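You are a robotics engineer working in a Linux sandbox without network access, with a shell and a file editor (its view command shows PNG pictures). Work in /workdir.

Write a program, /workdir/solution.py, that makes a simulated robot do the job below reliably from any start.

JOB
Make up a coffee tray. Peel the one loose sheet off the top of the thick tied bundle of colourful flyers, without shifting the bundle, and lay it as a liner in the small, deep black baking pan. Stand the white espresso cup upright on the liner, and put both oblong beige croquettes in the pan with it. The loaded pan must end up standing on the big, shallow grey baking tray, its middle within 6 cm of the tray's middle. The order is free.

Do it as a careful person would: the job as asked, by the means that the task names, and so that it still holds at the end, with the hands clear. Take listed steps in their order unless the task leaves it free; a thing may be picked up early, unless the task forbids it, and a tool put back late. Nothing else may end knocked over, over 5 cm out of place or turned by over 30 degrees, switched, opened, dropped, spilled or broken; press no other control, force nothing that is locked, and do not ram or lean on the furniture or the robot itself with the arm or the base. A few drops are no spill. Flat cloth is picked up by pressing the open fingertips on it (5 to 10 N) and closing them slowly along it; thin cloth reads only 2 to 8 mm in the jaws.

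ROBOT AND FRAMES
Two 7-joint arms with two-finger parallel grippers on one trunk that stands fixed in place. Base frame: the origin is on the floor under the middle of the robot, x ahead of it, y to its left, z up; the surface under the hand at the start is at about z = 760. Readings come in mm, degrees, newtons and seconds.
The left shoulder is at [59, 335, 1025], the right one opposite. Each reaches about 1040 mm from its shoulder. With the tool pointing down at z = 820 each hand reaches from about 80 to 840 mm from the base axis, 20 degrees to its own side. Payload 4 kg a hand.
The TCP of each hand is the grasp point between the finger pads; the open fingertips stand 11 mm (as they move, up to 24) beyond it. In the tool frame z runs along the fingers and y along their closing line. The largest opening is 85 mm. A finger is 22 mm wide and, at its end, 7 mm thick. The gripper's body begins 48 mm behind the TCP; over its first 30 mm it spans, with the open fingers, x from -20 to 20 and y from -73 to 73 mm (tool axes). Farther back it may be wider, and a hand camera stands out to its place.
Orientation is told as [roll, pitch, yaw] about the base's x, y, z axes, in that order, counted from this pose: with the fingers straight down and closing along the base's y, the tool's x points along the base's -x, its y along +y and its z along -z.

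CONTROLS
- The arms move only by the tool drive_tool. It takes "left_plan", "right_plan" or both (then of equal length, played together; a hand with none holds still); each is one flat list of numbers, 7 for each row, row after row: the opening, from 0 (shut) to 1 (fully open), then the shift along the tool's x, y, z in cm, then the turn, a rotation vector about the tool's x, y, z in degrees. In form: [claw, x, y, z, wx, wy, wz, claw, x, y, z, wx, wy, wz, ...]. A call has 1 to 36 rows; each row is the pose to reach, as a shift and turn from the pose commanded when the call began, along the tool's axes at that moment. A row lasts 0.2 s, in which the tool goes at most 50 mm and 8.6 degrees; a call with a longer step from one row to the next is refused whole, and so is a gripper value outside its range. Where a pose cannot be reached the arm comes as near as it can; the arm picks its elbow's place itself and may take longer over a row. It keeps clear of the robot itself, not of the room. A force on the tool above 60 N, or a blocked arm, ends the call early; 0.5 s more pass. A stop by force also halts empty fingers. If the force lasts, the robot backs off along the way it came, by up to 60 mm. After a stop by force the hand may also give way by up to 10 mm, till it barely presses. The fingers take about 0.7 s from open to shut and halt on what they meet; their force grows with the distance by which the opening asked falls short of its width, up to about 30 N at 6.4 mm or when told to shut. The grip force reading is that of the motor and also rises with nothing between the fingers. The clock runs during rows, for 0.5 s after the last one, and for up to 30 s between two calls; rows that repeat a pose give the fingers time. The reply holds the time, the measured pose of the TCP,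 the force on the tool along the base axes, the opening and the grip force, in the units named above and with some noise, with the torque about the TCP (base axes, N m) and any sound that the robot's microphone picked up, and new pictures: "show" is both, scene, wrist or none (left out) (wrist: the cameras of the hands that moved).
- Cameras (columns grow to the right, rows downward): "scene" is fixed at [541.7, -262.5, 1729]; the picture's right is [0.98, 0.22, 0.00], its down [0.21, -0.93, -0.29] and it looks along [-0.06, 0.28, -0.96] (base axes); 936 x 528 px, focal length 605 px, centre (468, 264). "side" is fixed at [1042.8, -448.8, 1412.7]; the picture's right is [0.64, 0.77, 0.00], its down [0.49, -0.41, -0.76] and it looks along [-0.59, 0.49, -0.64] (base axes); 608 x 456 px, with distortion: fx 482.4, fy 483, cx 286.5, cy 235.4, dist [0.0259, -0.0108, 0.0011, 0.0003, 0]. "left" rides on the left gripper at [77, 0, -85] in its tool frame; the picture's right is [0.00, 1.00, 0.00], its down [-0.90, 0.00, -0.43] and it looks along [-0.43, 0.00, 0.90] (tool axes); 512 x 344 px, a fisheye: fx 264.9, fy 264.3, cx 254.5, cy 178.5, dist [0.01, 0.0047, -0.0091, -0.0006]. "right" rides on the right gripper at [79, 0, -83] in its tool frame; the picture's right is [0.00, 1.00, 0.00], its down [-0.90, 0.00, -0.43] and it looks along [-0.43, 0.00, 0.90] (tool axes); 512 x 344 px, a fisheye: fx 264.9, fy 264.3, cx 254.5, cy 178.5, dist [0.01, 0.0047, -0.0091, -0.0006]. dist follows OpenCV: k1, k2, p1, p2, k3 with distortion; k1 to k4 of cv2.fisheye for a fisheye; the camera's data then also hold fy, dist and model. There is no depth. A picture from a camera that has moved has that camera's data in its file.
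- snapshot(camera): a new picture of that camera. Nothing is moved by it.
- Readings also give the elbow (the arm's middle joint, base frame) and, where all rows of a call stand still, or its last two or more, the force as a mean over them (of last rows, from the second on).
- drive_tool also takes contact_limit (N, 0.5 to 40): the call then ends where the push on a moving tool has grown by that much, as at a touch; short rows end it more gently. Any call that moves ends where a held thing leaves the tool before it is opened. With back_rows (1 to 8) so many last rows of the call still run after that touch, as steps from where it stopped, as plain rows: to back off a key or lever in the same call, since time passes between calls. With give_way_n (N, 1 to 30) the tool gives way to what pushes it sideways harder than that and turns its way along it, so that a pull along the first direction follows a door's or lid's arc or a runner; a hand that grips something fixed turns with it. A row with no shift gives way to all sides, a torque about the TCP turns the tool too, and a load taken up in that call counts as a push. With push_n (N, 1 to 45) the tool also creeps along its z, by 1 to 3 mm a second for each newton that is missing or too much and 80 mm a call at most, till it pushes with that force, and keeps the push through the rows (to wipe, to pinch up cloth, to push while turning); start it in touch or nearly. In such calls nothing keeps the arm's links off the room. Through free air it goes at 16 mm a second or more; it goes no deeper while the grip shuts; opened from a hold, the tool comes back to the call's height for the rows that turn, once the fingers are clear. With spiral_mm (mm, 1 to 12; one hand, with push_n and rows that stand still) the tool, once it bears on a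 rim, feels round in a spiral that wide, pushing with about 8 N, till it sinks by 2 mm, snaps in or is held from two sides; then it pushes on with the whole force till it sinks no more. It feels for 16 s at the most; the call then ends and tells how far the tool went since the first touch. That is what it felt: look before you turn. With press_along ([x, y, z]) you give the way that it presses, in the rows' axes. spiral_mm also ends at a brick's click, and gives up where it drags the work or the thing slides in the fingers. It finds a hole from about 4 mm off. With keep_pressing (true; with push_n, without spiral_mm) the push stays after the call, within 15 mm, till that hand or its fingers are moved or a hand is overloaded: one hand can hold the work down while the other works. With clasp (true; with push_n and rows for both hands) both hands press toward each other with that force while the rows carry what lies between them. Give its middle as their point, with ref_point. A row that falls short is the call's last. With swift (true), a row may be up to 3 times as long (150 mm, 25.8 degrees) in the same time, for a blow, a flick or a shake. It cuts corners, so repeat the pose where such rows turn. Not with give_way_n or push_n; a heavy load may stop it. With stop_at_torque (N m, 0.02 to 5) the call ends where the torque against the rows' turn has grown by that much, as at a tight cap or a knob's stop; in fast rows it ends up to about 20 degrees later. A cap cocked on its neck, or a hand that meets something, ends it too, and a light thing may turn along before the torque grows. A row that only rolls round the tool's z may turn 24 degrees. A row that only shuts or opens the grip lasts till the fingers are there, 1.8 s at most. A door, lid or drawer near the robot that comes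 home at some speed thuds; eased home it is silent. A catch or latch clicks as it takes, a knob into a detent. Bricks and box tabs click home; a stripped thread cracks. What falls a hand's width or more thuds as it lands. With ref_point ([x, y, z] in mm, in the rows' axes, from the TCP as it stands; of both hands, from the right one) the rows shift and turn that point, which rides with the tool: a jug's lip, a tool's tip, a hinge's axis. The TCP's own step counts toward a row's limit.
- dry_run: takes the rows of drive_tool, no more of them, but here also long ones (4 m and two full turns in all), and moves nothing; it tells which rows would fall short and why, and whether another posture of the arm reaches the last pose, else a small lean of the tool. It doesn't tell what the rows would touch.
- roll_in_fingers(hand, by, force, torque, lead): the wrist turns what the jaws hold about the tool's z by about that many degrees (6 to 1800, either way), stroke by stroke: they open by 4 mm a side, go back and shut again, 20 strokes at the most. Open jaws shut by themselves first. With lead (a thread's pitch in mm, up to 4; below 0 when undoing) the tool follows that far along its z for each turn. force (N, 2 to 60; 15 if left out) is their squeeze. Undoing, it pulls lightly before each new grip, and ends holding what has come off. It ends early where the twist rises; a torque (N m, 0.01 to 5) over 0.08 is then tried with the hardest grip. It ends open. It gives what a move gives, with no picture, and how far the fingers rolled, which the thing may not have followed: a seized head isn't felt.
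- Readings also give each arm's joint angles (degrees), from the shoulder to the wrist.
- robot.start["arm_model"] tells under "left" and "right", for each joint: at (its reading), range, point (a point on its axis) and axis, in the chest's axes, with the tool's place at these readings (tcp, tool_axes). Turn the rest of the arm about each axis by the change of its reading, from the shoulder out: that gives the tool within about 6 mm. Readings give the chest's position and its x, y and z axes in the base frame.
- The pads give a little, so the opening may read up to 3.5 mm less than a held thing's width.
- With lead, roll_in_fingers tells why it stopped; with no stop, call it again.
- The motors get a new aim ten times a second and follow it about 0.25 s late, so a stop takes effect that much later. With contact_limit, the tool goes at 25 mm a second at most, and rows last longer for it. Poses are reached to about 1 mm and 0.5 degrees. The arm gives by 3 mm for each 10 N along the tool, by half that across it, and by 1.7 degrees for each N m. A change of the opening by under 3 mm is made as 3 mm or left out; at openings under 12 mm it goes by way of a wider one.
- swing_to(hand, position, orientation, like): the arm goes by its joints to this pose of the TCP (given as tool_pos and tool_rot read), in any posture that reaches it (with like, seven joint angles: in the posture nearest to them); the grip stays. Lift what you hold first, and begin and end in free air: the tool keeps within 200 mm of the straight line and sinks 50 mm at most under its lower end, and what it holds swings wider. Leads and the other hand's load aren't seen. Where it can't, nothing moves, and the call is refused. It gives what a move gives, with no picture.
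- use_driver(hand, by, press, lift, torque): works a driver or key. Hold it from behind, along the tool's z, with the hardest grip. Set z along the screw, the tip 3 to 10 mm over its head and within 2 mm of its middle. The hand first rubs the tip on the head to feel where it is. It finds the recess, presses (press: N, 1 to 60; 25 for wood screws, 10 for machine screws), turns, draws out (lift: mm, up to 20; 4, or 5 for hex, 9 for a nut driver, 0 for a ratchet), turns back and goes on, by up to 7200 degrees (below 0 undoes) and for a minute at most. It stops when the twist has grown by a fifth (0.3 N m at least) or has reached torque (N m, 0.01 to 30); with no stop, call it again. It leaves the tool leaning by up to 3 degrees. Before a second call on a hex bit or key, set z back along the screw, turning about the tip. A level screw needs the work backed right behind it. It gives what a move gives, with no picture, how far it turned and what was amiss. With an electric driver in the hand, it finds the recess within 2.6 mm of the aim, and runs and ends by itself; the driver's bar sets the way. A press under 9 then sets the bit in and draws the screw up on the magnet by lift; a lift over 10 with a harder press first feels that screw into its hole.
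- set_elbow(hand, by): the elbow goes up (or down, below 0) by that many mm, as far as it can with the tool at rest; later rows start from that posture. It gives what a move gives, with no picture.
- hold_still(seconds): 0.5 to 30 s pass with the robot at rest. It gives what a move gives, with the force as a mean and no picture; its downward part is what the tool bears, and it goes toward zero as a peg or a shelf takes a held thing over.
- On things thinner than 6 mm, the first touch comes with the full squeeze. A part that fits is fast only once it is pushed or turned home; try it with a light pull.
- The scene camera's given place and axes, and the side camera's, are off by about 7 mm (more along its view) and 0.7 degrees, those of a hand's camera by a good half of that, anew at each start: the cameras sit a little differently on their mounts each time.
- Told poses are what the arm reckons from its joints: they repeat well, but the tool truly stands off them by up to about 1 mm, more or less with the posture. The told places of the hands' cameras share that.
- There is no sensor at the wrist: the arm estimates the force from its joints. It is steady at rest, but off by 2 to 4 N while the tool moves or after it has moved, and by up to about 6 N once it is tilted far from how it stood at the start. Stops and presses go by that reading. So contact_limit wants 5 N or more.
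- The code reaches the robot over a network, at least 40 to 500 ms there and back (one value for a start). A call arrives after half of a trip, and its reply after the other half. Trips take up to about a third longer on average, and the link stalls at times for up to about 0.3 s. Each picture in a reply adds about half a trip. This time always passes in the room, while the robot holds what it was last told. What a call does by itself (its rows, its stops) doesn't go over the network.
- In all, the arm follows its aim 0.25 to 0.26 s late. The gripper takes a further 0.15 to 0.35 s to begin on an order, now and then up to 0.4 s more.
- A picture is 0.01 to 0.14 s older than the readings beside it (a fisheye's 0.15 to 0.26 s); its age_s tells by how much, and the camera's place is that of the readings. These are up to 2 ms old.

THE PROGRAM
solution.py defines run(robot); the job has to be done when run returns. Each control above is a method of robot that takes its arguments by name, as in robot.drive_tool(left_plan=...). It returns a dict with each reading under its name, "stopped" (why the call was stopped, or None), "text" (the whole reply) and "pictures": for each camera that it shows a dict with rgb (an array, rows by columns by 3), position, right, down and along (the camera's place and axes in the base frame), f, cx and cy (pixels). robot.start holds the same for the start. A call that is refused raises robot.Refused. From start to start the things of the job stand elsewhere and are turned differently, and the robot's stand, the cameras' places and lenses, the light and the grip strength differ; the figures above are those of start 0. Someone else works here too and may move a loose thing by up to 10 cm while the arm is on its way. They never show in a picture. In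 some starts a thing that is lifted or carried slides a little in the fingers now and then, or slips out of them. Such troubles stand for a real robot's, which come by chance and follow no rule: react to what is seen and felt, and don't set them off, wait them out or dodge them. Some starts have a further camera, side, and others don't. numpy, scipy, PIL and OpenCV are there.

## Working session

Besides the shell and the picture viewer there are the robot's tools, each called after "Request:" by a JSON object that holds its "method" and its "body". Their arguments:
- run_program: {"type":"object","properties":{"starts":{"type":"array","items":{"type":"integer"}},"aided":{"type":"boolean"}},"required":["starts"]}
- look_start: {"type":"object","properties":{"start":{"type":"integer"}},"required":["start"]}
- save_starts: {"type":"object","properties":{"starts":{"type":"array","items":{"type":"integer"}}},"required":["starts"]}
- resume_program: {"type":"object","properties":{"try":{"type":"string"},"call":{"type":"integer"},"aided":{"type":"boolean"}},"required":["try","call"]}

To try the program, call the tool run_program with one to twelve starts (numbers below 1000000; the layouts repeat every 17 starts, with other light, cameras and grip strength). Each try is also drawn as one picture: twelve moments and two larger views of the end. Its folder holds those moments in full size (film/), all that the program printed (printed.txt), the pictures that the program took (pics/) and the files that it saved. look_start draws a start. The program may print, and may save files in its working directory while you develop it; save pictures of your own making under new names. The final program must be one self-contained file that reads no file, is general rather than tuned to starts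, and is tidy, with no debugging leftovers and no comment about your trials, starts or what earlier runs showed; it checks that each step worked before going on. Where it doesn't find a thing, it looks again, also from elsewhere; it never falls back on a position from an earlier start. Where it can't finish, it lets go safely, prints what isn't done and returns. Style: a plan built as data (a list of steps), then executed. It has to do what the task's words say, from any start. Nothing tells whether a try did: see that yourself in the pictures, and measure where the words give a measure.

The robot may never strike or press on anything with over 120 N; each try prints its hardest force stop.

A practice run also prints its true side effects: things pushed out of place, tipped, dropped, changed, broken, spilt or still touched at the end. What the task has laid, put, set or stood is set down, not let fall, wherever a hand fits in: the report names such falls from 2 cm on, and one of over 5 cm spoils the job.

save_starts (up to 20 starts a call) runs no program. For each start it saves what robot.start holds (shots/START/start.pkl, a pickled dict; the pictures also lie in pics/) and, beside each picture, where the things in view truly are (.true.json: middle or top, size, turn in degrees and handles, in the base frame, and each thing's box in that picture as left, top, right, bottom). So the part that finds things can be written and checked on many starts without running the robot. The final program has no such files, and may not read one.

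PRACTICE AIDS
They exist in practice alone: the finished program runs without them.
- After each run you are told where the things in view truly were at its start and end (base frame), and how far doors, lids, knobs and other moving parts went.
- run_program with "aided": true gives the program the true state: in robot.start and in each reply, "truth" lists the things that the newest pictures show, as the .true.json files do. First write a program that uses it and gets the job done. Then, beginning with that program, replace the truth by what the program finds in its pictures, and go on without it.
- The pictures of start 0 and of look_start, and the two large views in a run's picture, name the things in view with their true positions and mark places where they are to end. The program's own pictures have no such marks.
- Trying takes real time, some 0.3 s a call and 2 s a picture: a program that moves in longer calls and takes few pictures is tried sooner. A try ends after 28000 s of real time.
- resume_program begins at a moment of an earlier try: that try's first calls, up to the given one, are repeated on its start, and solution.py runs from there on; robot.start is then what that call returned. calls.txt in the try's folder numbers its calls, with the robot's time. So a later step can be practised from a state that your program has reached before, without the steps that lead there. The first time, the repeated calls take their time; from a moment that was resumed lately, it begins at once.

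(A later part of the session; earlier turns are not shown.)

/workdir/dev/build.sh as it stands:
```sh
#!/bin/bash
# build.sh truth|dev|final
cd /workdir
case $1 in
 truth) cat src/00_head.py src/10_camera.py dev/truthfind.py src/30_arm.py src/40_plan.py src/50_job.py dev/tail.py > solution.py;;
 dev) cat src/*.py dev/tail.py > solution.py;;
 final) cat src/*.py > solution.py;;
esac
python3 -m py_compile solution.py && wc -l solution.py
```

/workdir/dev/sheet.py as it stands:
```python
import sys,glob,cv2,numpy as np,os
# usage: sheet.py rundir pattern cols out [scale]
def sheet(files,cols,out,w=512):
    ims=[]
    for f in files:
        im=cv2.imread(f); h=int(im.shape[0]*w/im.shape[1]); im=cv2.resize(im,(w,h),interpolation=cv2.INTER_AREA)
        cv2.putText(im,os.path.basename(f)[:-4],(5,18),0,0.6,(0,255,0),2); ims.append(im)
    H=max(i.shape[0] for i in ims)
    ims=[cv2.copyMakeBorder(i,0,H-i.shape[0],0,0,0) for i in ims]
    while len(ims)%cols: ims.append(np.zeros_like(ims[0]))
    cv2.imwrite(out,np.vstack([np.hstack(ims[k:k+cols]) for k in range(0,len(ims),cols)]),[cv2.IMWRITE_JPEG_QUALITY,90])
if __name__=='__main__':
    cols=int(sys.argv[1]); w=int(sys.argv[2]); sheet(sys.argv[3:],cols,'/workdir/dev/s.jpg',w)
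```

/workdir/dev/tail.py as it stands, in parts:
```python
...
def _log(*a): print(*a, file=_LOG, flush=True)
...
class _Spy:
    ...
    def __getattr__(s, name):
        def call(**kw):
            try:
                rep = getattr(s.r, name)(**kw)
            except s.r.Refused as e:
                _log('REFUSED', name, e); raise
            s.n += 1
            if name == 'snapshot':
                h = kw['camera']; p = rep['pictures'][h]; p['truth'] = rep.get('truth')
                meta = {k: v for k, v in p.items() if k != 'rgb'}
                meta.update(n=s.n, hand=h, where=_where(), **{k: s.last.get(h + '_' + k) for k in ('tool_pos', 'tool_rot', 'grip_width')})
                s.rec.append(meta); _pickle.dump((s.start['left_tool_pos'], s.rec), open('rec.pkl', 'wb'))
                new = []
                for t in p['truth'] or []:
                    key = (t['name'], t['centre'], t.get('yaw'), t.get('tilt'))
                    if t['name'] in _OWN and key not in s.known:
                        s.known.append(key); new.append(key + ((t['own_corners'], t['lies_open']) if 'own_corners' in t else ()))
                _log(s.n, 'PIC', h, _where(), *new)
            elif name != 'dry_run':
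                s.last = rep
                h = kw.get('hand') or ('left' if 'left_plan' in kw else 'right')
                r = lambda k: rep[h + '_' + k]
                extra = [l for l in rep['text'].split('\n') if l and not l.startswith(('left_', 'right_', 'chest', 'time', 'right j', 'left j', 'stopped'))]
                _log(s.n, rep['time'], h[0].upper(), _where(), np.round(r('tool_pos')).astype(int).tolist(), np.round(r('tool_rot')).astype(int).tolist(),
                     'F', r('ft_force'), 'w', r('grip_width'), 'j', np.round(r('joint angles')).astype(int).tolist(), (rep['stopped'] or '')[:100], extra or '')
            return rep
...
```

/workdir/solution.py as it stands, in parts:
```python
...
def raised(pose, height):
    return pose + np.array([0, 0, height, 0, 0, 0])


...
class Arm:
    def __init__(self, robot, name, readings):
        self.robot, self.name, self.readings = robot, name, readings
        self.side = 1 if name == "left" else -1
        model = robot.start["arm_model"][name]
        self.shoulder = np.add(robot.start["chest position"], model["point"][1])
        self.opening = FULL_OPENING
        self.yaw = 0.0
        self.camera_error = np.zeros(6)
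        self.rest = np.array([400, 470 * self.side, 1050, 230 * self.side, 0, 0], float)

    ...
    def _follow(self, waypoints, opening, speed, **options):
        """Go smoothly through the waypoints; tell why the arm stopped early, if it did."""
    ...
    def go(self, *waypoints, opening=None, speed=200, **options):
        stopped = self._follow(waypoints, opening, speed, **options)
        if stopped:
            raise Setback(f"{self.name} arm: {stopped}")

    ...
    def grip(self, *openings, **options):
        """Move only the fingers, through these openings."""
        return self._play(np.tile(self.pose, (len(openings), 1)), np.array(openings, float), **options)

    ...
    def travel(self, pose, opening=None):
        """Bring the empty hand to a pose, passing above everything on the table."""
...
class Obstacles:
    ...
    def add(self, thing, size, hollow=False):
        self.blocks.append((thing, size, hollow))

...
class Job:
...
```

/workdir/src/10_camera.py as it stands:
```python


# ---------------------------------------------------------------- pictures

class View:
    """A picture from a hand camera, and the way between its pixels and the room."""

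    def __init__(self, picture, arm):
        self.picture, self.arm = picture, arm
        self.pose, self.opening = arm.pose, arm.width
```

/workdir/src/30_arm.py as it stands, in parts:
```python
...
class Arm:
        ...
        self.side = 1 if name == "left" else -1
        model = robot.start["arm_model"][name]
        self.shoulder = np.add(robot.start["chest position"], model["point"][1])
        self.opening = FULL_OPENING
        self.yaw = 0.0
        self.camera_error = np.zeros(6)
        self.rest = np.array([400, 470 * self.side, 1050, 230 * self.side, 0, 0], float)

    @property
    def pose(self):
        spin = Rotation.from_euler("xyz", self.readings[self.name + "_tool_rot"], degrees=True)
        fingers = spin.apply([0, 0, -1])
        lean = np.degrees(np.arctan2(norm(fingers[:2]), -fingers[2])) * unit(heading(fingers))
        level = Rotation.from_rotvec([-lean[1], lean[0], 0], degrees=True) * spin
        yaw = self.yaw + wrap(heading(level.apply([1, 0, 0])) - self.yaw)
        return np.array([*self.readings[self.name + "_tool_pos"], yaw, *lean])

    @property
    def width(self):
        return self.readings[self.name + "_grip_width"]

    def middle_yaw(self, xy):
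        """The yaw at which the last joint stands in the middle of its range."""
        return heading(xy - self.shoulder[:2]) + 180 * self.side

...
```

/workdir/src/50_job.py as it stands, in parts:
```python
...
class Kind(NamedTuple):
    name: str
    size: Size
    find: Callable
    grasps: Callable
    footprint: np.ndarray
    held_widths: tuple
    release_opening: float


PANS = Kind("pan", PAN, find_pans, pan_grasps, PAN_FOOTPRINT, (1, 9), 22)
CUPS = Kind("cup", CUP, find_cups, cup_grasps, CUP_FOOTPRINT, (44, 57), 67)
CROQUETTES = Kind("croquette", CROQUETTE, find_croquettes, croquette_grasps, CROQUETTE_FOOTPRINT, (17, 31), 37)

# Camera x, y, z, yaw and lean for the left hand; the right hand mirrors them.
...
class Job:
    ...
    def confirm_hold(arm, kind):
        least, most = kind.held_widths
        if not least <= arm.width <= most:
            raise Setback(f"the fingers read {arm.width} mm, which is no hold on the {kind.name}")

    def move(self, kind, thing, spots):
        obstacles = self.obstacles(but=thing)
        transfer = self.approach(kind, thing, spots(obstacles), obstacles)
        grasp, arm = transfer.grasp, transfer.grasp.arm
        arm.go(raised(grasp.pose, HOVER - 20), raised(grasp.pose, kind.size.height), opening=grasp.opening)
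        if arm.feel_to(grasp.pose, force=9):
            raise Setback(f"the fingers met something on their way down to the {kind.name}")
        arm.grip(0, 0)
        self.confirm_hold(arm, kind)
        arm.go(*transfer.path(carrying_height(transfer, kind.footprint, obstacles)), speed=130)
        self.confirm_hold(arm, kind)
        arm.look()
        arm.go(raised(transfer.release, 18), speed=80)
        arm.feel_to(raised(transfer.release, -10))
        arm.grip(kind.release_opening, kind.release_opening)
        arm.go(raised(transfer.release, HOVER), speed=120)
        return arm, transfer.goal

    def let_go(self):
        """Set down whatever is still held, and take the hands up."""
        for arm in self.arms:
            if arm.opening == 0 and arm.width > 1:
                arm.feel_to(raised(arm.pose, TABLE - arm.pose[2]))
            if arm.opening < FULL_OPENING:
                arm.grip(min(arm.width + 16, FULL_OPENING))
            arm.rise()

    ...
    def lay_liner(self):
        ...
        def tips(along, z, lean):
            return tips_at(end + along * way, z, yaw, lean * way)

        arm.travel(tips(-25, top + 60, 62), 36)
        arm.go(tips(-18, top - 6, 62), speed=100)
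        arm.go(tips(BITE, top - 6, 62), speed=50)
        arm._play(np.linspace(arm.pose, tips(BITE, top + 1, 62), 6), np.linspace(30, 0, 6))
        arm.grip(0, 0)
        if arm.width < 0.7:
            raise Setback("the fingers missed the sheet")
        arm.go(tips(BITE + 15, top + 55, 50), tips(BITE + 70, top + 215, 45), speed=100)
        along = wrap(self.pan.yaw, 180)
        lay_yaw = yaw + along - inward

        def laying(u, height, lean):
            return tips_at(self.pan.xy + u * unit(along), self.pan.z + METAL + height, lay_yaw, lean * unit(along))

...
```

View /workdir/runs/008_start1/film.png

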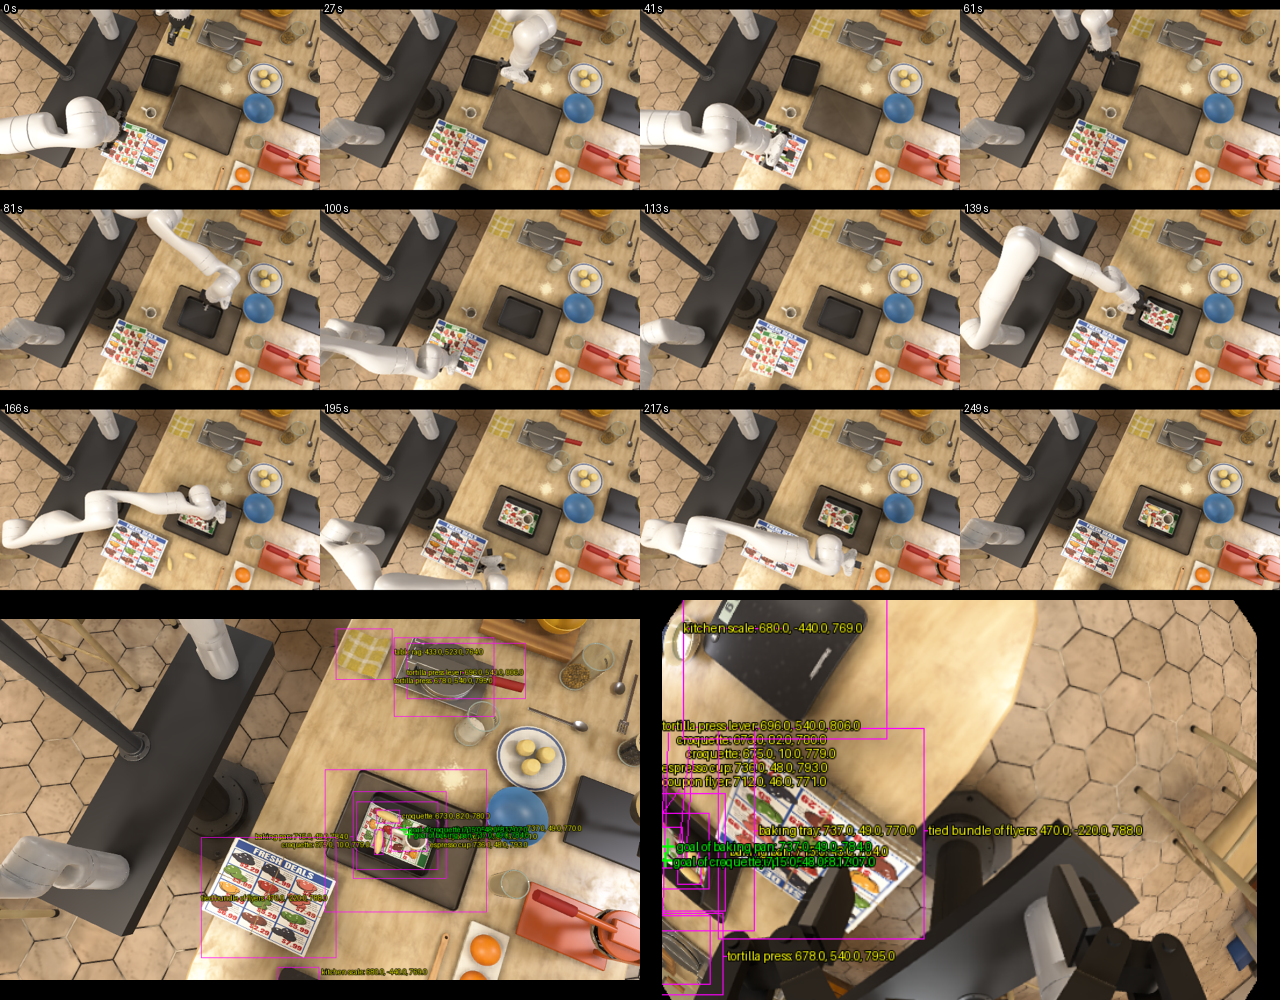

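```bash
cd /workdir; sed -n '9,22p' runs/007_start13/log.txt | cut -c1-330; cat runs/008_start1/calls.txt | sed -n '90,96p' | cut -c1-200
sed -i "s/'w', r('grip_width'), 'j'/'w', r('grip_width'), r('gripper_force'), 'j'/" dev/tail.py
cat > /tmp/exp.py <<'E'

def run(robot):
    robot = _Spy(robot)
    job = Job(robot); arm = job.arms[1]; arm.yaw = -61; arm.opening = 39
    for o in np.arange(28, 21, -0.5):
        arm.grip(o + 4, o, o)
        r = job.arms[1].readings
        _log('   asked', o, 'w', arm.width, 'F', r['right_gripper_force'])
        if r['right_gripper_force'] > 20: break
    arm.grip(40); arm.go(raised(arm.pose, 60))
    arm.travel(np.array([742, -150, 850, -175, 15, 1.]), 40)
    arm.go(np.array([742, -150, 789, -175, 15, 1.]), speed=40)
    for o in np.arange(28, 21, -0.5):
        arm.grip(o + 4, o, o)
        r = job.arms[1].readings
        _log('   asked', o, 'w', arm.width, 'F', r['right_gripper_force'])
        if r['right_gripper_force'] > 20: break
    arm.grip(40); arm.go(raised(arm.pose, 60))
E
dev/build.sh truth; python3 - <<'E'
s=open('/workdir/solution.py').read()
s+=open('/tmp/exp.py').read()
s=s.replace('model = robot.start["arm_model"][name]\n        self.shoulder = np.add(robot.start["chest position"], model["point"][1])','self.shoulder=np.array([59,335*self.side,1025.])')
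open('/workdir/solution.py','w').write(s)
E
```

```text
grip26 t 98.0 right [626.6, -139.9, 787.8, -100.9, -0.1, -0.1] err 0.1 F [0.5, 1.7, 2.7] T [-0.28, -0.1, 0.15] w 26.0 0.0 j [14, 54, -10, 70, 9, 56, 54] ext 605  
 t 99.3 right [626.5, -139.9, 787.8, -100.9, -0.1, -0.1] err 0.1 F [0.4, 1.7, 2.8] T [-0.28, -0.11, 0.15] w 26.0 0.2 j [14, 54, -10, 70, 9, 56, 54] ext 605  
grip23 t 100.6 right [626.6, -140.0, 787.9, -100.9, -0.1, -0.1] err 0.2 F [0.6, 1.9, 2.7] T [-0.31, -0.1, 0.14] w 23.2 18.7 j [14, 54, -10, 70, 9, 56, 54] ext 605  
 t 101.3 right [626.6, -140.0, 787.9, -100.9, -0.1, -0.1] err 0.0 F [0.5, 2.0, 2.5] T [-0.32, -0.11, 0.14] w 32.0 0.0 j [14, 54, -10, 70, 9, 56, 54] ext 605 stopped in row 2 (right hand): the held thing left the tool; the commanded pose is now the 
lift t 103.2 right [626.2, -139.8, 867.6, -100.9, -0.0, -0.1] err 0.5 F [0.3, 1.3, 2.4] T [-0.24, 0.01, 0.13] w 24.4 1.8 j [14, 48, -10, 66, 9, 66, 55] ext 620  
    {'name': 'croquette', 'centre': [626.0, -140.0, 851.0], 'yaw': -102.0, 'tilt': 23}
    {'name': 'croquette', 'centre': [721.0, -241.0, 773.0], 'yaw': -94.0, 'tilt': 7}
 t 106.5 right [674.9, 42.8, 873.1, -166.4, 0.3, 0.2] err 39.8 F [0.2, 0.1, 1.6] T [-0.17, -0.12, 0.35] w 24.0 1.7 j [31, 76, 4, 3, -4, 100, -17] ext 769  ['right hand out of reach, approached as far as the arm can: row 10 (row 10: joint 4 at its end (1 is at the shoulder); short by 19.0 mm and 6.0 degrees)']
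set t 108.5 right [677.0, 54.7, 847.1, -171.0, 0.7, 0.2] err 58.2 F [0.2, 1.9, 2.0] T [-0.27, -0.05, 0.25] w 24.0 2.1 j [32, 79, 9, 2, -9, 99, -23] ext 757  ['right hand out of reach, approached as far as the arm can: row 4 (row 4: joint 4 at its end (1 is at the shoulder); short by 10.0 mm and 2.0 degrees)']
 t 109.9 right [676.5, 54.2, 847.2, -170.9, 0.7, 0.2] err 0.7 F [0.3, 0.8, 1.7] T [-0.27, -0.09, 0.11] w 36.0 0.0 j [32, 78, 9, 4, -9, 98, -22] ext 739  
 t 111.8 right [675.6, 52.3, 866.0, -171.0, 0.7, 0.6] err 101.2 F [0.2, 1.7, 0.7] T [-0.3, -0.21, 0.17] w 36.0 0.0 j [32, 77, 10, 2, -10, 100, -22] ext 768  ['right hand out of reach, approached as far as the arm can: row 1 (row 1: joint 4 at its end (1 is at the shoulder); short by 20.0 mm and 0.0 degrees)']
    {'name': 'croquette', 'centre': [676.0, 56.0, 779.0], 'yaw': -175.0, 'tilt': 21}
    {'name': 'croquette', 'centre': [721.0, -241.0, 773.0], 'yaw': -94.0, 'tilt': 7}
 t 115.0 right [720.9, -240.1, 901.7, -94.0, 0.2, 0.3] err 1.9 F [0.7, 2.0, 2.1] T [-0.2, -0.01, 0.17] w 38.8 0.1 j [7, 57, -3, 40, 2, 82, 78] ext 693  
90 187.4 s drive_tool
91 187.7 s snapshot
92 190.6 s drive_tool
93 193.2 s drive_tool
94 194.9 s drive_tool
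95 198.6 s drive_tool
96 199.5 s drive_tool
867 solution.py
```

Request:
{"method": "resume_program", "body": {"try": "008_start1", "call": 93, "aided": true}}

```text
start 1: the program ran to its end; ended at 262 s after 36 calls; force stops 0; side effects: none; picture: runs/009_start1/film.png
truly, at the start (base frame, mm): coupon flyer middle [450.0, -220.0, 816.0], its own corners [[406.0, -325.0, 816.0], [515.0, -314.0, 816.0], [494.0, -115.0, 816.0], [385.0, -126.0, 816.0]], 100% lying open; baking pan middle [444.0, 181.0, 780.0], turned -175.0 degrees; espresso cup middle [460.0, -29.0, 785.0], turned 171.0 degrees; croquette middle [662.0, -226.0, 771.0], turned 119.0 degrees; croquette middle [743.0, -150.0, 773.0], turned 5.0 degrees; baking tray middle [737.0, 49.0, 770.0], turned 0.0 degrees; tied bundle of flyers middle [470.0, -220.0, 788.0], turned 0.0 degrees; table rag middle [433.0, 523.0, 764.0], its own corners [[370.0, 586.0, 761.0], [369.0, 579.0, 762.0], [373.0, 579.0, 764.0], [381.0, 584.0, 765.0]], 29% lying open; tortilla press lever middle [696.0, 540.0, 806.0], turned to -0.0 degrees (shut 0.0, open 105.0); flour canister middle [800.0, 400.0, 815.0], turned 90.0 degrees; tortilla press middle [678.0, 540.0, 795.0], turned 90.0 degrees
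truly, at the end (base frame, mm): coupon flyer middle [712.0, 46.0, 772.0], its own corners [[618.0, 101.0, 792.0], [618.0, -9.0, 792.0], [812.0, -8.0, 768.0], [811.0, 102.0, 768.0]], 100% lying open; baking pan middle [715.0, 48.0, 784.0], turned 90.0 degrees; espresso cup middle [736.0, 48.0, 793.0], turned 179.0 degrees; croquette middle [662.0, -226.0, 771.0], turned 116.0 degrees; croquette middle [743.0, -150.0, 773.0], turned 4.0 degrees; baking tray middle [737.0, 49.0, 770.0], turned 0.0 degrees; pastry brush middle [915.0, -240.0, 766.0], turned -90.0 degrees; oil dish middle [830.0, -350.0, 778.0], turned -90.0 degrees; kitchen scale tare button middle [766.0, -385.0, 779.0], slid to -0.0 (shut 0.0, open 2.0); orange half middle [1010.0, -135.0, 789.0], turned -90.0 degrees; cutting board middle [1010.0, -180.0, 766.0], turned -90.0 degrees; orange half middle [1010.0, -225.0, 789.0], turned -90.0 degrees; tied bundle of flyers middle [470.0, -220.0, 788.0], turned 0.0 degrees; table rag middle [433.0, 523.0, 764.0], its own corners [[370.0, 586.0, 761.0], [369.0, 579.0, 762.0], [373.0, 579.0, 764.0], [381.0, 584.0, 765.0]], 29% lying open; kitchen scale middle [680.0, -440.0, 769.0], turned 90.0 degrees; drinking glass middle [1000.0, 30.0, 805.0], turned -90.0 degrees
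truly, parts that move: tortilla press lever turns from 0 (shut) to 105 (open) degrees: -0 at the start, -0 to -0 on the way, -0 at the end; kitchen scale tare button slides from 0 (shut) to 2 (open) mm: -0 at the start, -0 to -0 on the way, -0 at the end; citrus press lever turns from 0 (shut) to 105 (open) degrees: -0 at the start, -0 to -0 on the way, -0 at the end
```

```bash
cd /workdir; grep -E "asked|stopped" runs/009_start1/log.txt | cut -c1-200; sed -n 1,6p runs/009_start1/log.txt | cut -c1-200
```

```text
   asked 28.0 w 28.1 F 0.2
   asked 27.5 w 27.4 F 0.0
   asked 27.0 w 27.8 F 0.0
   asked 26.5 w 26.6 F 0.0
   asked 26.0 w 25.5 F 0.0
   asked 25.5 w 25.9 F 0.0
   asked 25.0 w 25.2 F 0.0
   asked 24.5 w 24.8 F 0.4
   asked 24.0 w 24.4 F 1.1
   asked 23.5 w 24.1 F 1.7
   asked 23.0 w 24.1 F 2.9
   asked 22.5 w 23.7 F 2.8
13 217.5 R grip [662, -227, 789] [0, 10, -61] F [0.0, -0.7, -0.5] w 25.9 0.1 j [-6, 61, -26, 61, 15, 65, 104] stopped in row 3 (right hand): the held thing left the tool; the commanded pose is now the
   asked 22.0 w 25.9 F 0.1
   asked 21.5 w 22.6 F 3.4
   asked 28.0 w 28.1 F 0.1
   asked 27.5 w 28.1 F 0.1
   asked 27.0 w 26.6 F 0.1
   asked 26.5 w 26.6 F 0.0
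   asked 26.0 w 25.9 F 0.0
   asked 25.5 w 25.5 F 0.5
   asked 25.0 w 25.5 F 1.1
   asked 24.5 w 24.8 F 5.5
   asked 24.0 w 25.2 F 2.9
30 251.1 R grip [742, -150, 789] [0, 15, -175] F [-1.6, -0.9, -0.4] w 24.4 3.3 j [17, 58, 2, 63, 2, 44, -12] stopped in row 3 (right hand): the held thing left the tool; the commanded pose is now the 
   asked 23.5 w 24.4 F 3.3
   asked 23.0 w 24.4 F 2.3
32 254.1 R grip [742, -150, 790] [0, 15, -175] F [-1.5, -0.8, -0.6] w 24.1 1.5 j [17, 58, 2, 63, 2, 44, -12] stopped in row 2 (right hand): the held thing left the tool; the commanded pose is now the 
   asked 22.5 w 24.1 F 1.5
33 256.7 R grip [742, -150, 790] [0, 15, -175] F [-1.5, -0.8, -0.7] w 23.3 2.9 j [17, 58, 2, 63, 2, 44, -12] stopped in row 3 (right hand): the held thing left the tool; the commanded pose is now the 
   asked 22.0 w 23.3 F 2.9
   asked 21.5 w 23.3 F 5.6
1 194.9 R grip [663, -227, 788] [0, 10, -61] F [0.1, -0.7, -0.4] w 28.1 0.2 j [-6, 61, -26, 61, 15, 65, 104]  
   asked 28.0 w 28.1 F 0.2
2 196.7 R grip [663, -227, 788] [0, 10, -61] F [0.2, -0.7, -0.5] w 27.4 0.0 j [-6, 61, -26, 61, 15, 65, 104]  
   asked 27.5 w 27.4 F 0.0
3 198.5 R grip [663, -227, 788] [0, 10, -61] F [0.2, -0.9, -0.4] w 27.8 0.0 j [-6, 61, -26, 61, 15, 65, 104]  
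   asked 27.0 w 27.8 F 0.0
```

```bash
cd /workdir; cat > /tmp/exp.py <<'E'

def run(robot):
    robot = _Spy(robot)
    job = Job(robot); arm = job.arms[1]; arm.yaw = -61; arm.opening = 39
    def trial(*calls):
        _log('--- trial', calls)
        for c in calls: arm.grip(*c)
        o = arm.opening
        arm.grip(o); arm.grip(o); arm.grip(o, o, o)
        p = arm.pose
        arm._follow([raised(p, 12)], None, 80); arm._follow([p], None, 40)
        arm.grip(39, 39)
    for k in range(2):
        trial([21.5]); trial([36, 33, 30, 27, 24, 21]); trial([27.5], [21.5]); trial([25.5], [22]); trial([20])
        arm.go(raised(arm.pose, 60))
        if k: break
        arm.travel(np.array([742, -150, 850, -175, 15, 1.]), 40)
        arm.go(np.array([742, -150, 789, -175, 15, 1.]), speed=40)
E
cat > dev/exp.sh <<'E'
cd /workdir; dev/build.sh ${1:-truth}; python3 - <<'F'
s=open('/workdir/solution.py').read()
s+=open('/tmp/exp.py').read()
s=s.replace('model = robot.start["arm_model"][name]\n        self.shoulder = np.add(robot.start["chest position"], model["point"][1])','self.shoulder=np.array([59,335*self.side,1025.])')
open('/workdir/solution.py','w').write(s)
F
E
bash dev/exp.sh
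```

```text
867 solution.py
```

Request:
{"method": "resume_program", "body": {"try": "008_start1", "call": 93, "aided": true}}

```text
start 1: the program ran to its end; ended at 308 s after 80 calls; force stops 0; side effects: none; picture: runs/010_start1/film.png
truly, at the start (base frame, mm): coupon flyer middle [450.0, -220.0, 816.0], its own corners [[406.0, -325.0, 816.0], [515.0, -314.0, 816.0], [494.0, -115.0, 816.0], [385.0, -126.0, 816.0]], 100% lying open; baking pan middle [444.0, 181.0, 780.0], turned -175.0 degrees; espresso cup middle [460.0, -29.0, 785.0], turned 171.0 degrees; croquette middle [662.0, -226.0, 771.0], turned 119.0 degrees; croquette middle [743.0, -150.0, 773.0], turned 5.0 degrees; baking tray middle [737.0, 49.0, 770.0], turned 0.0 degrees; tied bundle of flyers middle [470.0, -220.0, 788.0], turned 0.0 degrees; table rag middle [433.0, 523.0, 764.0], its own corners [[370.0, 586.0, 761.0], [369.0, 579.0, 762.0], [373.0, 579.0, 764.0], [381.0, 584.0, 765.0]], 29% lying open; tortilla press lever middle [696.0, 540.0, 806.0], turned to -0.0 degrees (shut 0.0, open 105.0); flour canister middle [800.0, 400.0, 815.0], turned 90.0 degrees; tortilla press middle [678.0, 540.0, 795.0], turned 90.0 degrees
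truly, at the end (base frame, mm): coupon flyer middle [712.0, 46.0, 772.0], its own corners [[618.0, 101.0, 792.0], [618.0, -9.0, 792.0], [812.0, -8.0, 768.0], [811.0, 102.0, 768.0]], 100% lying open; baking pan middle [715.0, 48.0, 784.0], turned 90.0 degrees; espresso cup middle [736.0, 48.0, 793.0], turned 179.0 degrees; croquette middle [661.0, -226.0, 771.0], turned 116.0 degrees; croquette middle [743.0, -150.0, 773.0], turned 4.0 degrees; baking tray middle [737.0, 49.0, 770.0], turned 0.0 degrees; pastry brush middle [915.0, -240.0, 766.0], turned -90.0 degrees; oil dish middle [830.0, -350.0, 778.0], turned -90.0 degrees; kitchen scale tare button middle [766.0, -385.0, 779.0], slid to -0.0 (shut 0.0, open 2.0); orange half middle [1010.0, -135.0, 789.0], turned -90.0 degrees; cutting board middle [1010.0, -180.0, 766.0], turned -90.0 degrees; orange half middle [1010.0, -225.0, 789.0], turned -90.0 degrees; tied bundle of flyers middle [470.0, -220.0, 788.0], turned 0.0 degrees; table rag middle [433.0, 523.0, 764.0], its own corners [[370.0, 586.0, 761.0], [369.0, 579.0, 762.0], [373.0, 579.0, 764.0], [381.0, 584.0, 765.0]], 29% lying open; kitchen scale middle [680.0, -440.0, 769.0], turned 90.0 degrees; drinking glass middle [1000.0, 30.0, 805.0], turned -90.0 degrees
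truly, parts that move: tortilla press lever turns from 0 (shut) to 105 (open) degrees: -0 at the start, -0 to -0 on the way, -0 at the end; kitchen scale tare button slides from 0 (shut) to 2 (open) mm: -0 at the start, -0 to -0 on the way, -0 at the end
```

```bash
cd /workdir; sed -E 's/\[[^]]*\] \[[^]]*\] F \[[^]]*\]//; s/ j \[[^]]*\]//' runs/010_start1/log.txt | cut -c1-110
```

```text
--- trial ([21.5],)
1 194.5 R trial/grip  w 23.7 6.6  
2 195.4 R trial/grip  w 23.7 6.5  
3 196.3 R trial/grip  w 23.7 6.6  
4 197.7 R trial/grip  w 23.7 6.4  
5 199.0 R trial  w 23.7 6.6  
6 200.5 R trial  w 23.7 6.5  
7 202.0 R trial/grip  w 38.9 0.0  
--- trial ([36, 33, 30, 27, 24, 21],)
8 204.9 R trial/grip  w 23.3 8.5  
9 205.8 R trial/grip  w 23.3 8.9  
10 206.7 R trial/grip  w 23.3 8.3  
11 208.0 R trial/grip  w 23.3 8.5  
12 209.4 R trial  w 23.3 8.1  
13 210.9 R trial  w 23.3 8.5  
14 212.4 R trial/grip  w 38.9 0.1  
--- trial ([27.5], [21.5])
15 213.8 R trial/grip  w 27.8 0.1  
16 214.9 R trial/grip  w 23.3 13.6  
17 215.8 R trial/grip  w 23.3 7.9  
18 216.8 R trial/grip  w 23.3 7.7  
19 218.1 R trial/grip  w 23.3 7.6  
20 219.4 R trial  w 23.3 7.4  
21 220.9 R trial  w 23.3 7.5  
22 222.5 R trial/grip  w 38.9 0.1  
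--- trial ([25.5], [22])
23 223.8 R trial/grip  w 25.5 0.0  
24 225.2 R trial/grip  w 23.7 5.6  
25 226.2 R trial/grip  w 23.7 6.1  
26 227.1 R trial/grip  w 23.7 5.5  
27 228.4 R trial/grip  w 23.7 5.0  
28 229.8 R trial  w 23.7 4.6  
29 231.3 R trial  w 23.7 5.4  
30 233.0 R trial/grip  w 39.2 0.0  
--- trial ([20],)
31 235.1 R trial/grip  w 23.3 11.5  
32 236.0 R trial/grip  w 23.3 11.7  
33 236.9 R trial/grip  w 23.3 11.5  
34 238.2 R trial/grip  w 23.3 11.3  
35 239.6 R trial  w 23.3 11.7  
36 241.1 R trial  w 23.3 11.8  
37 242.6 R trial/grip  w 39.2 0.0  
38 244.2 R go  w 39.2 0.0  
39 245.9 R travel/rise/go  w 39.2 0.0  
40 250.2 R travel  w 39.2 0.0  
41 251.9 R travel/go  w 39.2 0.0  
42 254.7 R go  w 39.2 0.2  
--- trial ([21.5],)
43 256.7 R trial/grip  w 24.1 10.1  
44 257.6 R trial/grip  w 24.1 9.5  
45 258.5 R trial/grip  w 24.1 9.6  
46 259.8 R trial/grip  w 24.1 9.2  
47 261.2 R trial  w 24.1 8.9  
48 262.7 R trial  w 24.1 9.1  
49 264.2 R trial/grip  w 39.2 0.0  
--- trial ([36, 33, 30, 27, 24, 21],)
50 266.9 R trial/grip  w 24.1 11.4  
51 267.9 R trial/grip  w 24.1 11.8  
52 268.8 R trial/grip  w 24.1 11.6  
53 270.1 R trial/grip  w 24.1 11.0  
54 271.4 R trial  w 24.1 11.4  
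55 273.0 R trial  w 24.1 12.0  
56 274.5 R trial/grip  w 38.9 0.0  
--- trial ([27.5], [21.5])
57 275.8 R trial/grip  w 28.1 0.0  
58 277.4 R trial/grip  w 24.1 10.6  
59 278.3 R trial/grip  w 24.1 10.3  
60 279.2 R trial/grip  w 24.1 10.1  
61 280.5 R trial/grip  w 24.1 10.4  
62 281.9 R trial  w 24.1 10.1  
63 283.4 R trial  w 24.1 10.4  
64 285.1 R trial/grip  w 39.2 0.1  
--- trial ([25.5], [22])
65 286.4 R trial/grip  w 25.5 0.7  
66 288.4 R trial/grip  w 24.4 8.6  
67 289.3 R trial/grip  w 24.4 8.0  
68 290.3 R trial/grip  w 24.4 8.4  
69 291.6 R trial/grip  w 24.4 8.3  
70 292.9 R trial  w 24.4 8.5  
71 294.4 R trial  w 24.4 7.6  
72 296.0 R trial/grip  w 39.6 0.2  
--- trial ([20],)
73 298.4 R trial/grip  w 23.7 15.1  
74 299.3 R trial/grip  w 23.7 15.0  
75 300.3 R trial/grip  w 23.7 15.2  
76 301.6 R trial/grip  w 23.7 15.4  
77 302.9 R trial  w 23.7 15.0  
78 304.4 R trial  w 23.7 15.5  
79 306.0 R trial/grip  w 39.6 0.1  
80 307.5 R go  w 39.6 0.1  
```

```bash
cd /workdir; ls runs/008_start1/pics/*.png | tr '\n' ' '; python3 dev/sheet.py 3 512 $(ls runs/008_start1/pics/*.png | grep -v 000_ | head -12)
```

```text
runs/008_start1/pics/000_left.png runs/008_start1/pics/000_right.png runs/008_start1/pics/000_scene.png runs/008_start1/pics/000_side.png runs/008_start1/pics/007_left.png runs/008_start1/pics/011_left.png runs/008_start1/pics/015_left.png runs/008_start1/pics/020_right.png runs/008_start1/pics/024_right.png runs/008_start1/pics/028_right.png runs/008_start1/pics/034_left.png runs/008_start1/pics/042_left.png runs/008_start1/pics/052_left.png runs/008_start1/pics/057_right.png runs/008_start1/pics/067_right.png runs/008_start1/pics/080_right.png runs/008_start1/pics/089_right.png runs/008_start1/pics/093_right.png runs/008_start1/pics/101_right.png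 runs/008_start1/pics/110_right.png runs/008_start1/pics/115_right.png runs/008_start1/pics/122_right.png runs/008_start1/pics/131_right.png runs/008_start1/pics/136_right.png runs/008_start1/pics/143_right.png runs/008_start1/pics/152_right.png 
```

View /workdir/dev/s.jpg

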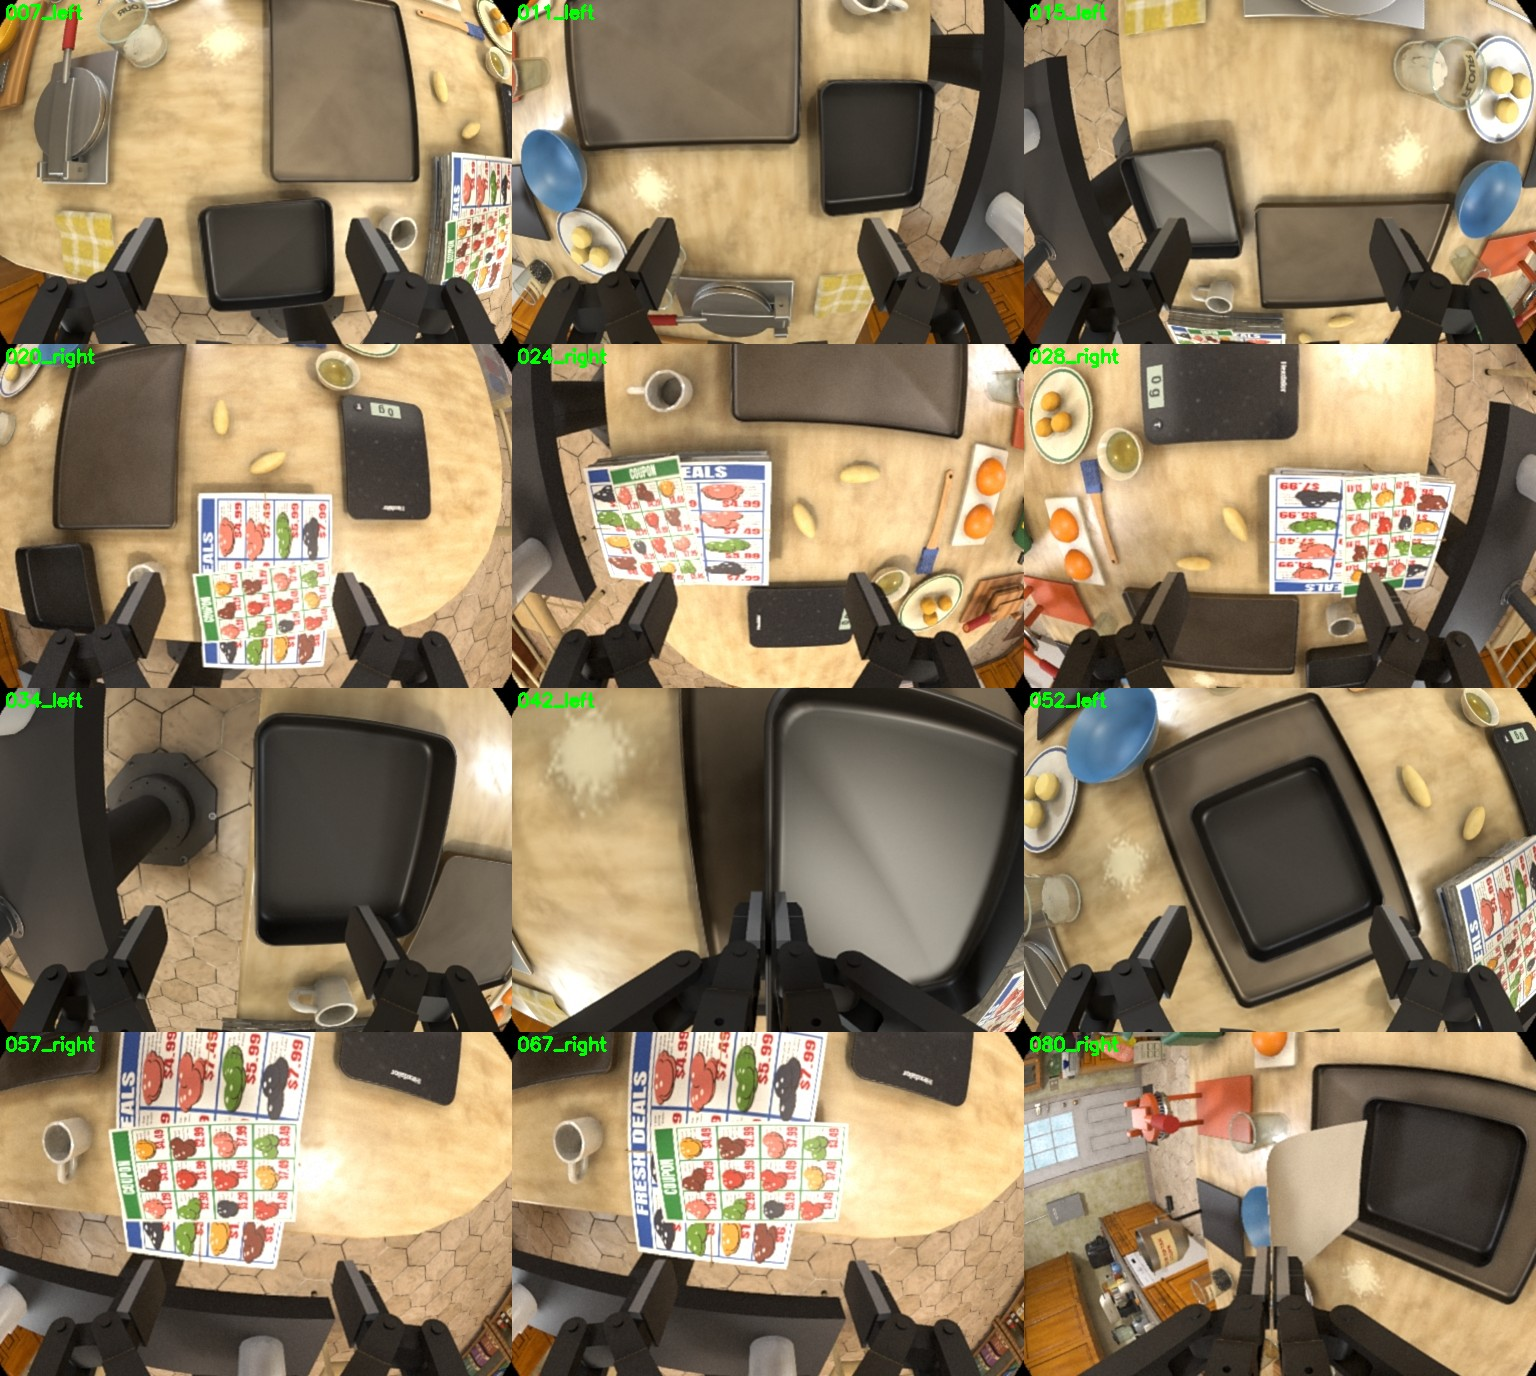

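```bash
cd /workdir; python3 dev/sheet.py 3 512 $(ls runs/008_start1/pics/*.png | grep -v 000_ | tail -n +13 | head -9)
```

```text
(no output)
```

View /workdir/dev/s.jpg

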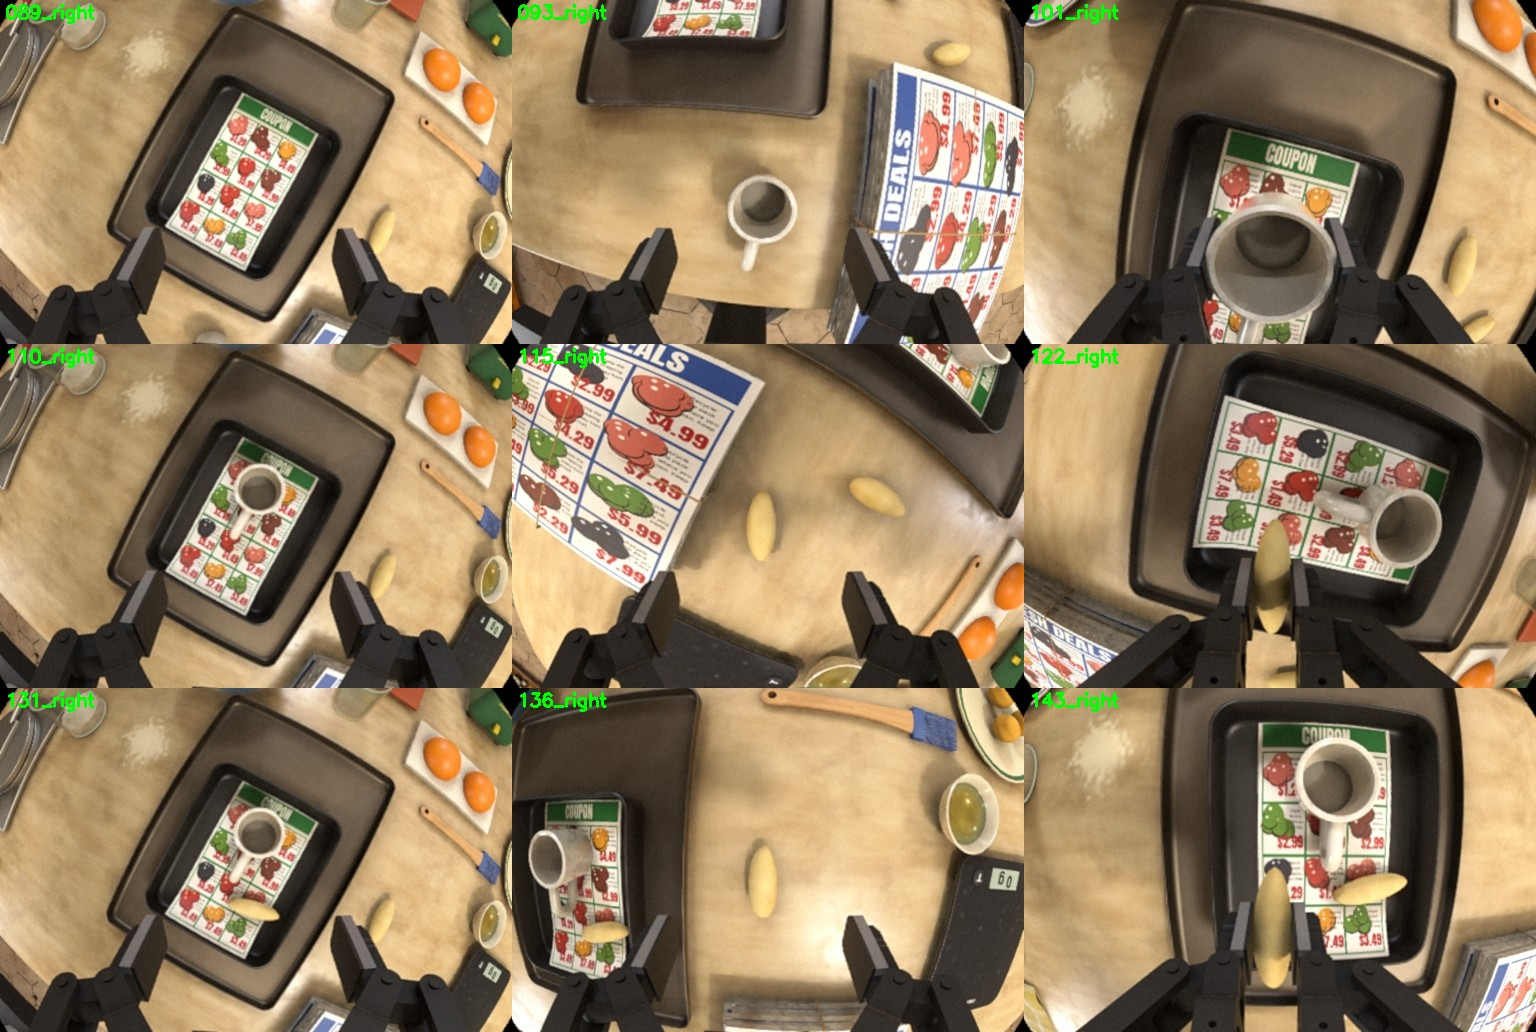

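```bash
cd /workdir; python3 - <<'E'
p='src/50_job.py'; s=open(p).read()
s=s.replace("""    held_widths: tuple
    release_opening""","""    closings: tuple     # openings to ask in turn, until the fingers bear on it
    held_widths: tuple
    release_opening""")
s=s.replace("PAN_FOOTPRINT, (1, 9), 22)","PAN_FOOTPRINT, (0,), (1, 9), 22)").replace("CUP_FOOTPRINT, (44, 57), 67)","CUP_FOOTPRINT, (0,), (44, 57), 67)")
s=s.replace("CROQUETTE_FOOTPRINT, (17, 31), 37)","CROQUETTE_FOOTPRINT,\n                  (22, 18.8), (19, 31), 37)")
s=s.replace("""        if not least <= arm.width <= most:""","""        if not (arm.holds and least <= arm.width <= most):""")
s=s.replace("""        arm.grip(0, 0)
        self.confirm_hold(arm, kind)
""","""        for opening in kind.closings:
            arm.grip(opening, opening, opening)
            if arm.squeeze > 3:
                break
        self.confirm_hold(arm, kind)
""")
s=s.replace("if arm.opening == 0 and arm.width > 1:","if arm.holds:")
s=s.replace("if arm.width < 0.7:","if not arm.holds:")
open(p,'w').write(s)
p='src/30_arm.py'; s=open(p).read()
s=s.replace("""    def middle_yaw(""","""    @property
    def squeeze(self):
        return self.readings[self.name + "_gripper_force"]

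    @property
    def holds(self):
        return self.squeeze > 1.2 and self.width > self.opening + 0.6

    def middle_yaw(""")
open(p,'w').write(s)
E
dev/build.sh truth
```

```text
880 solution.py
```

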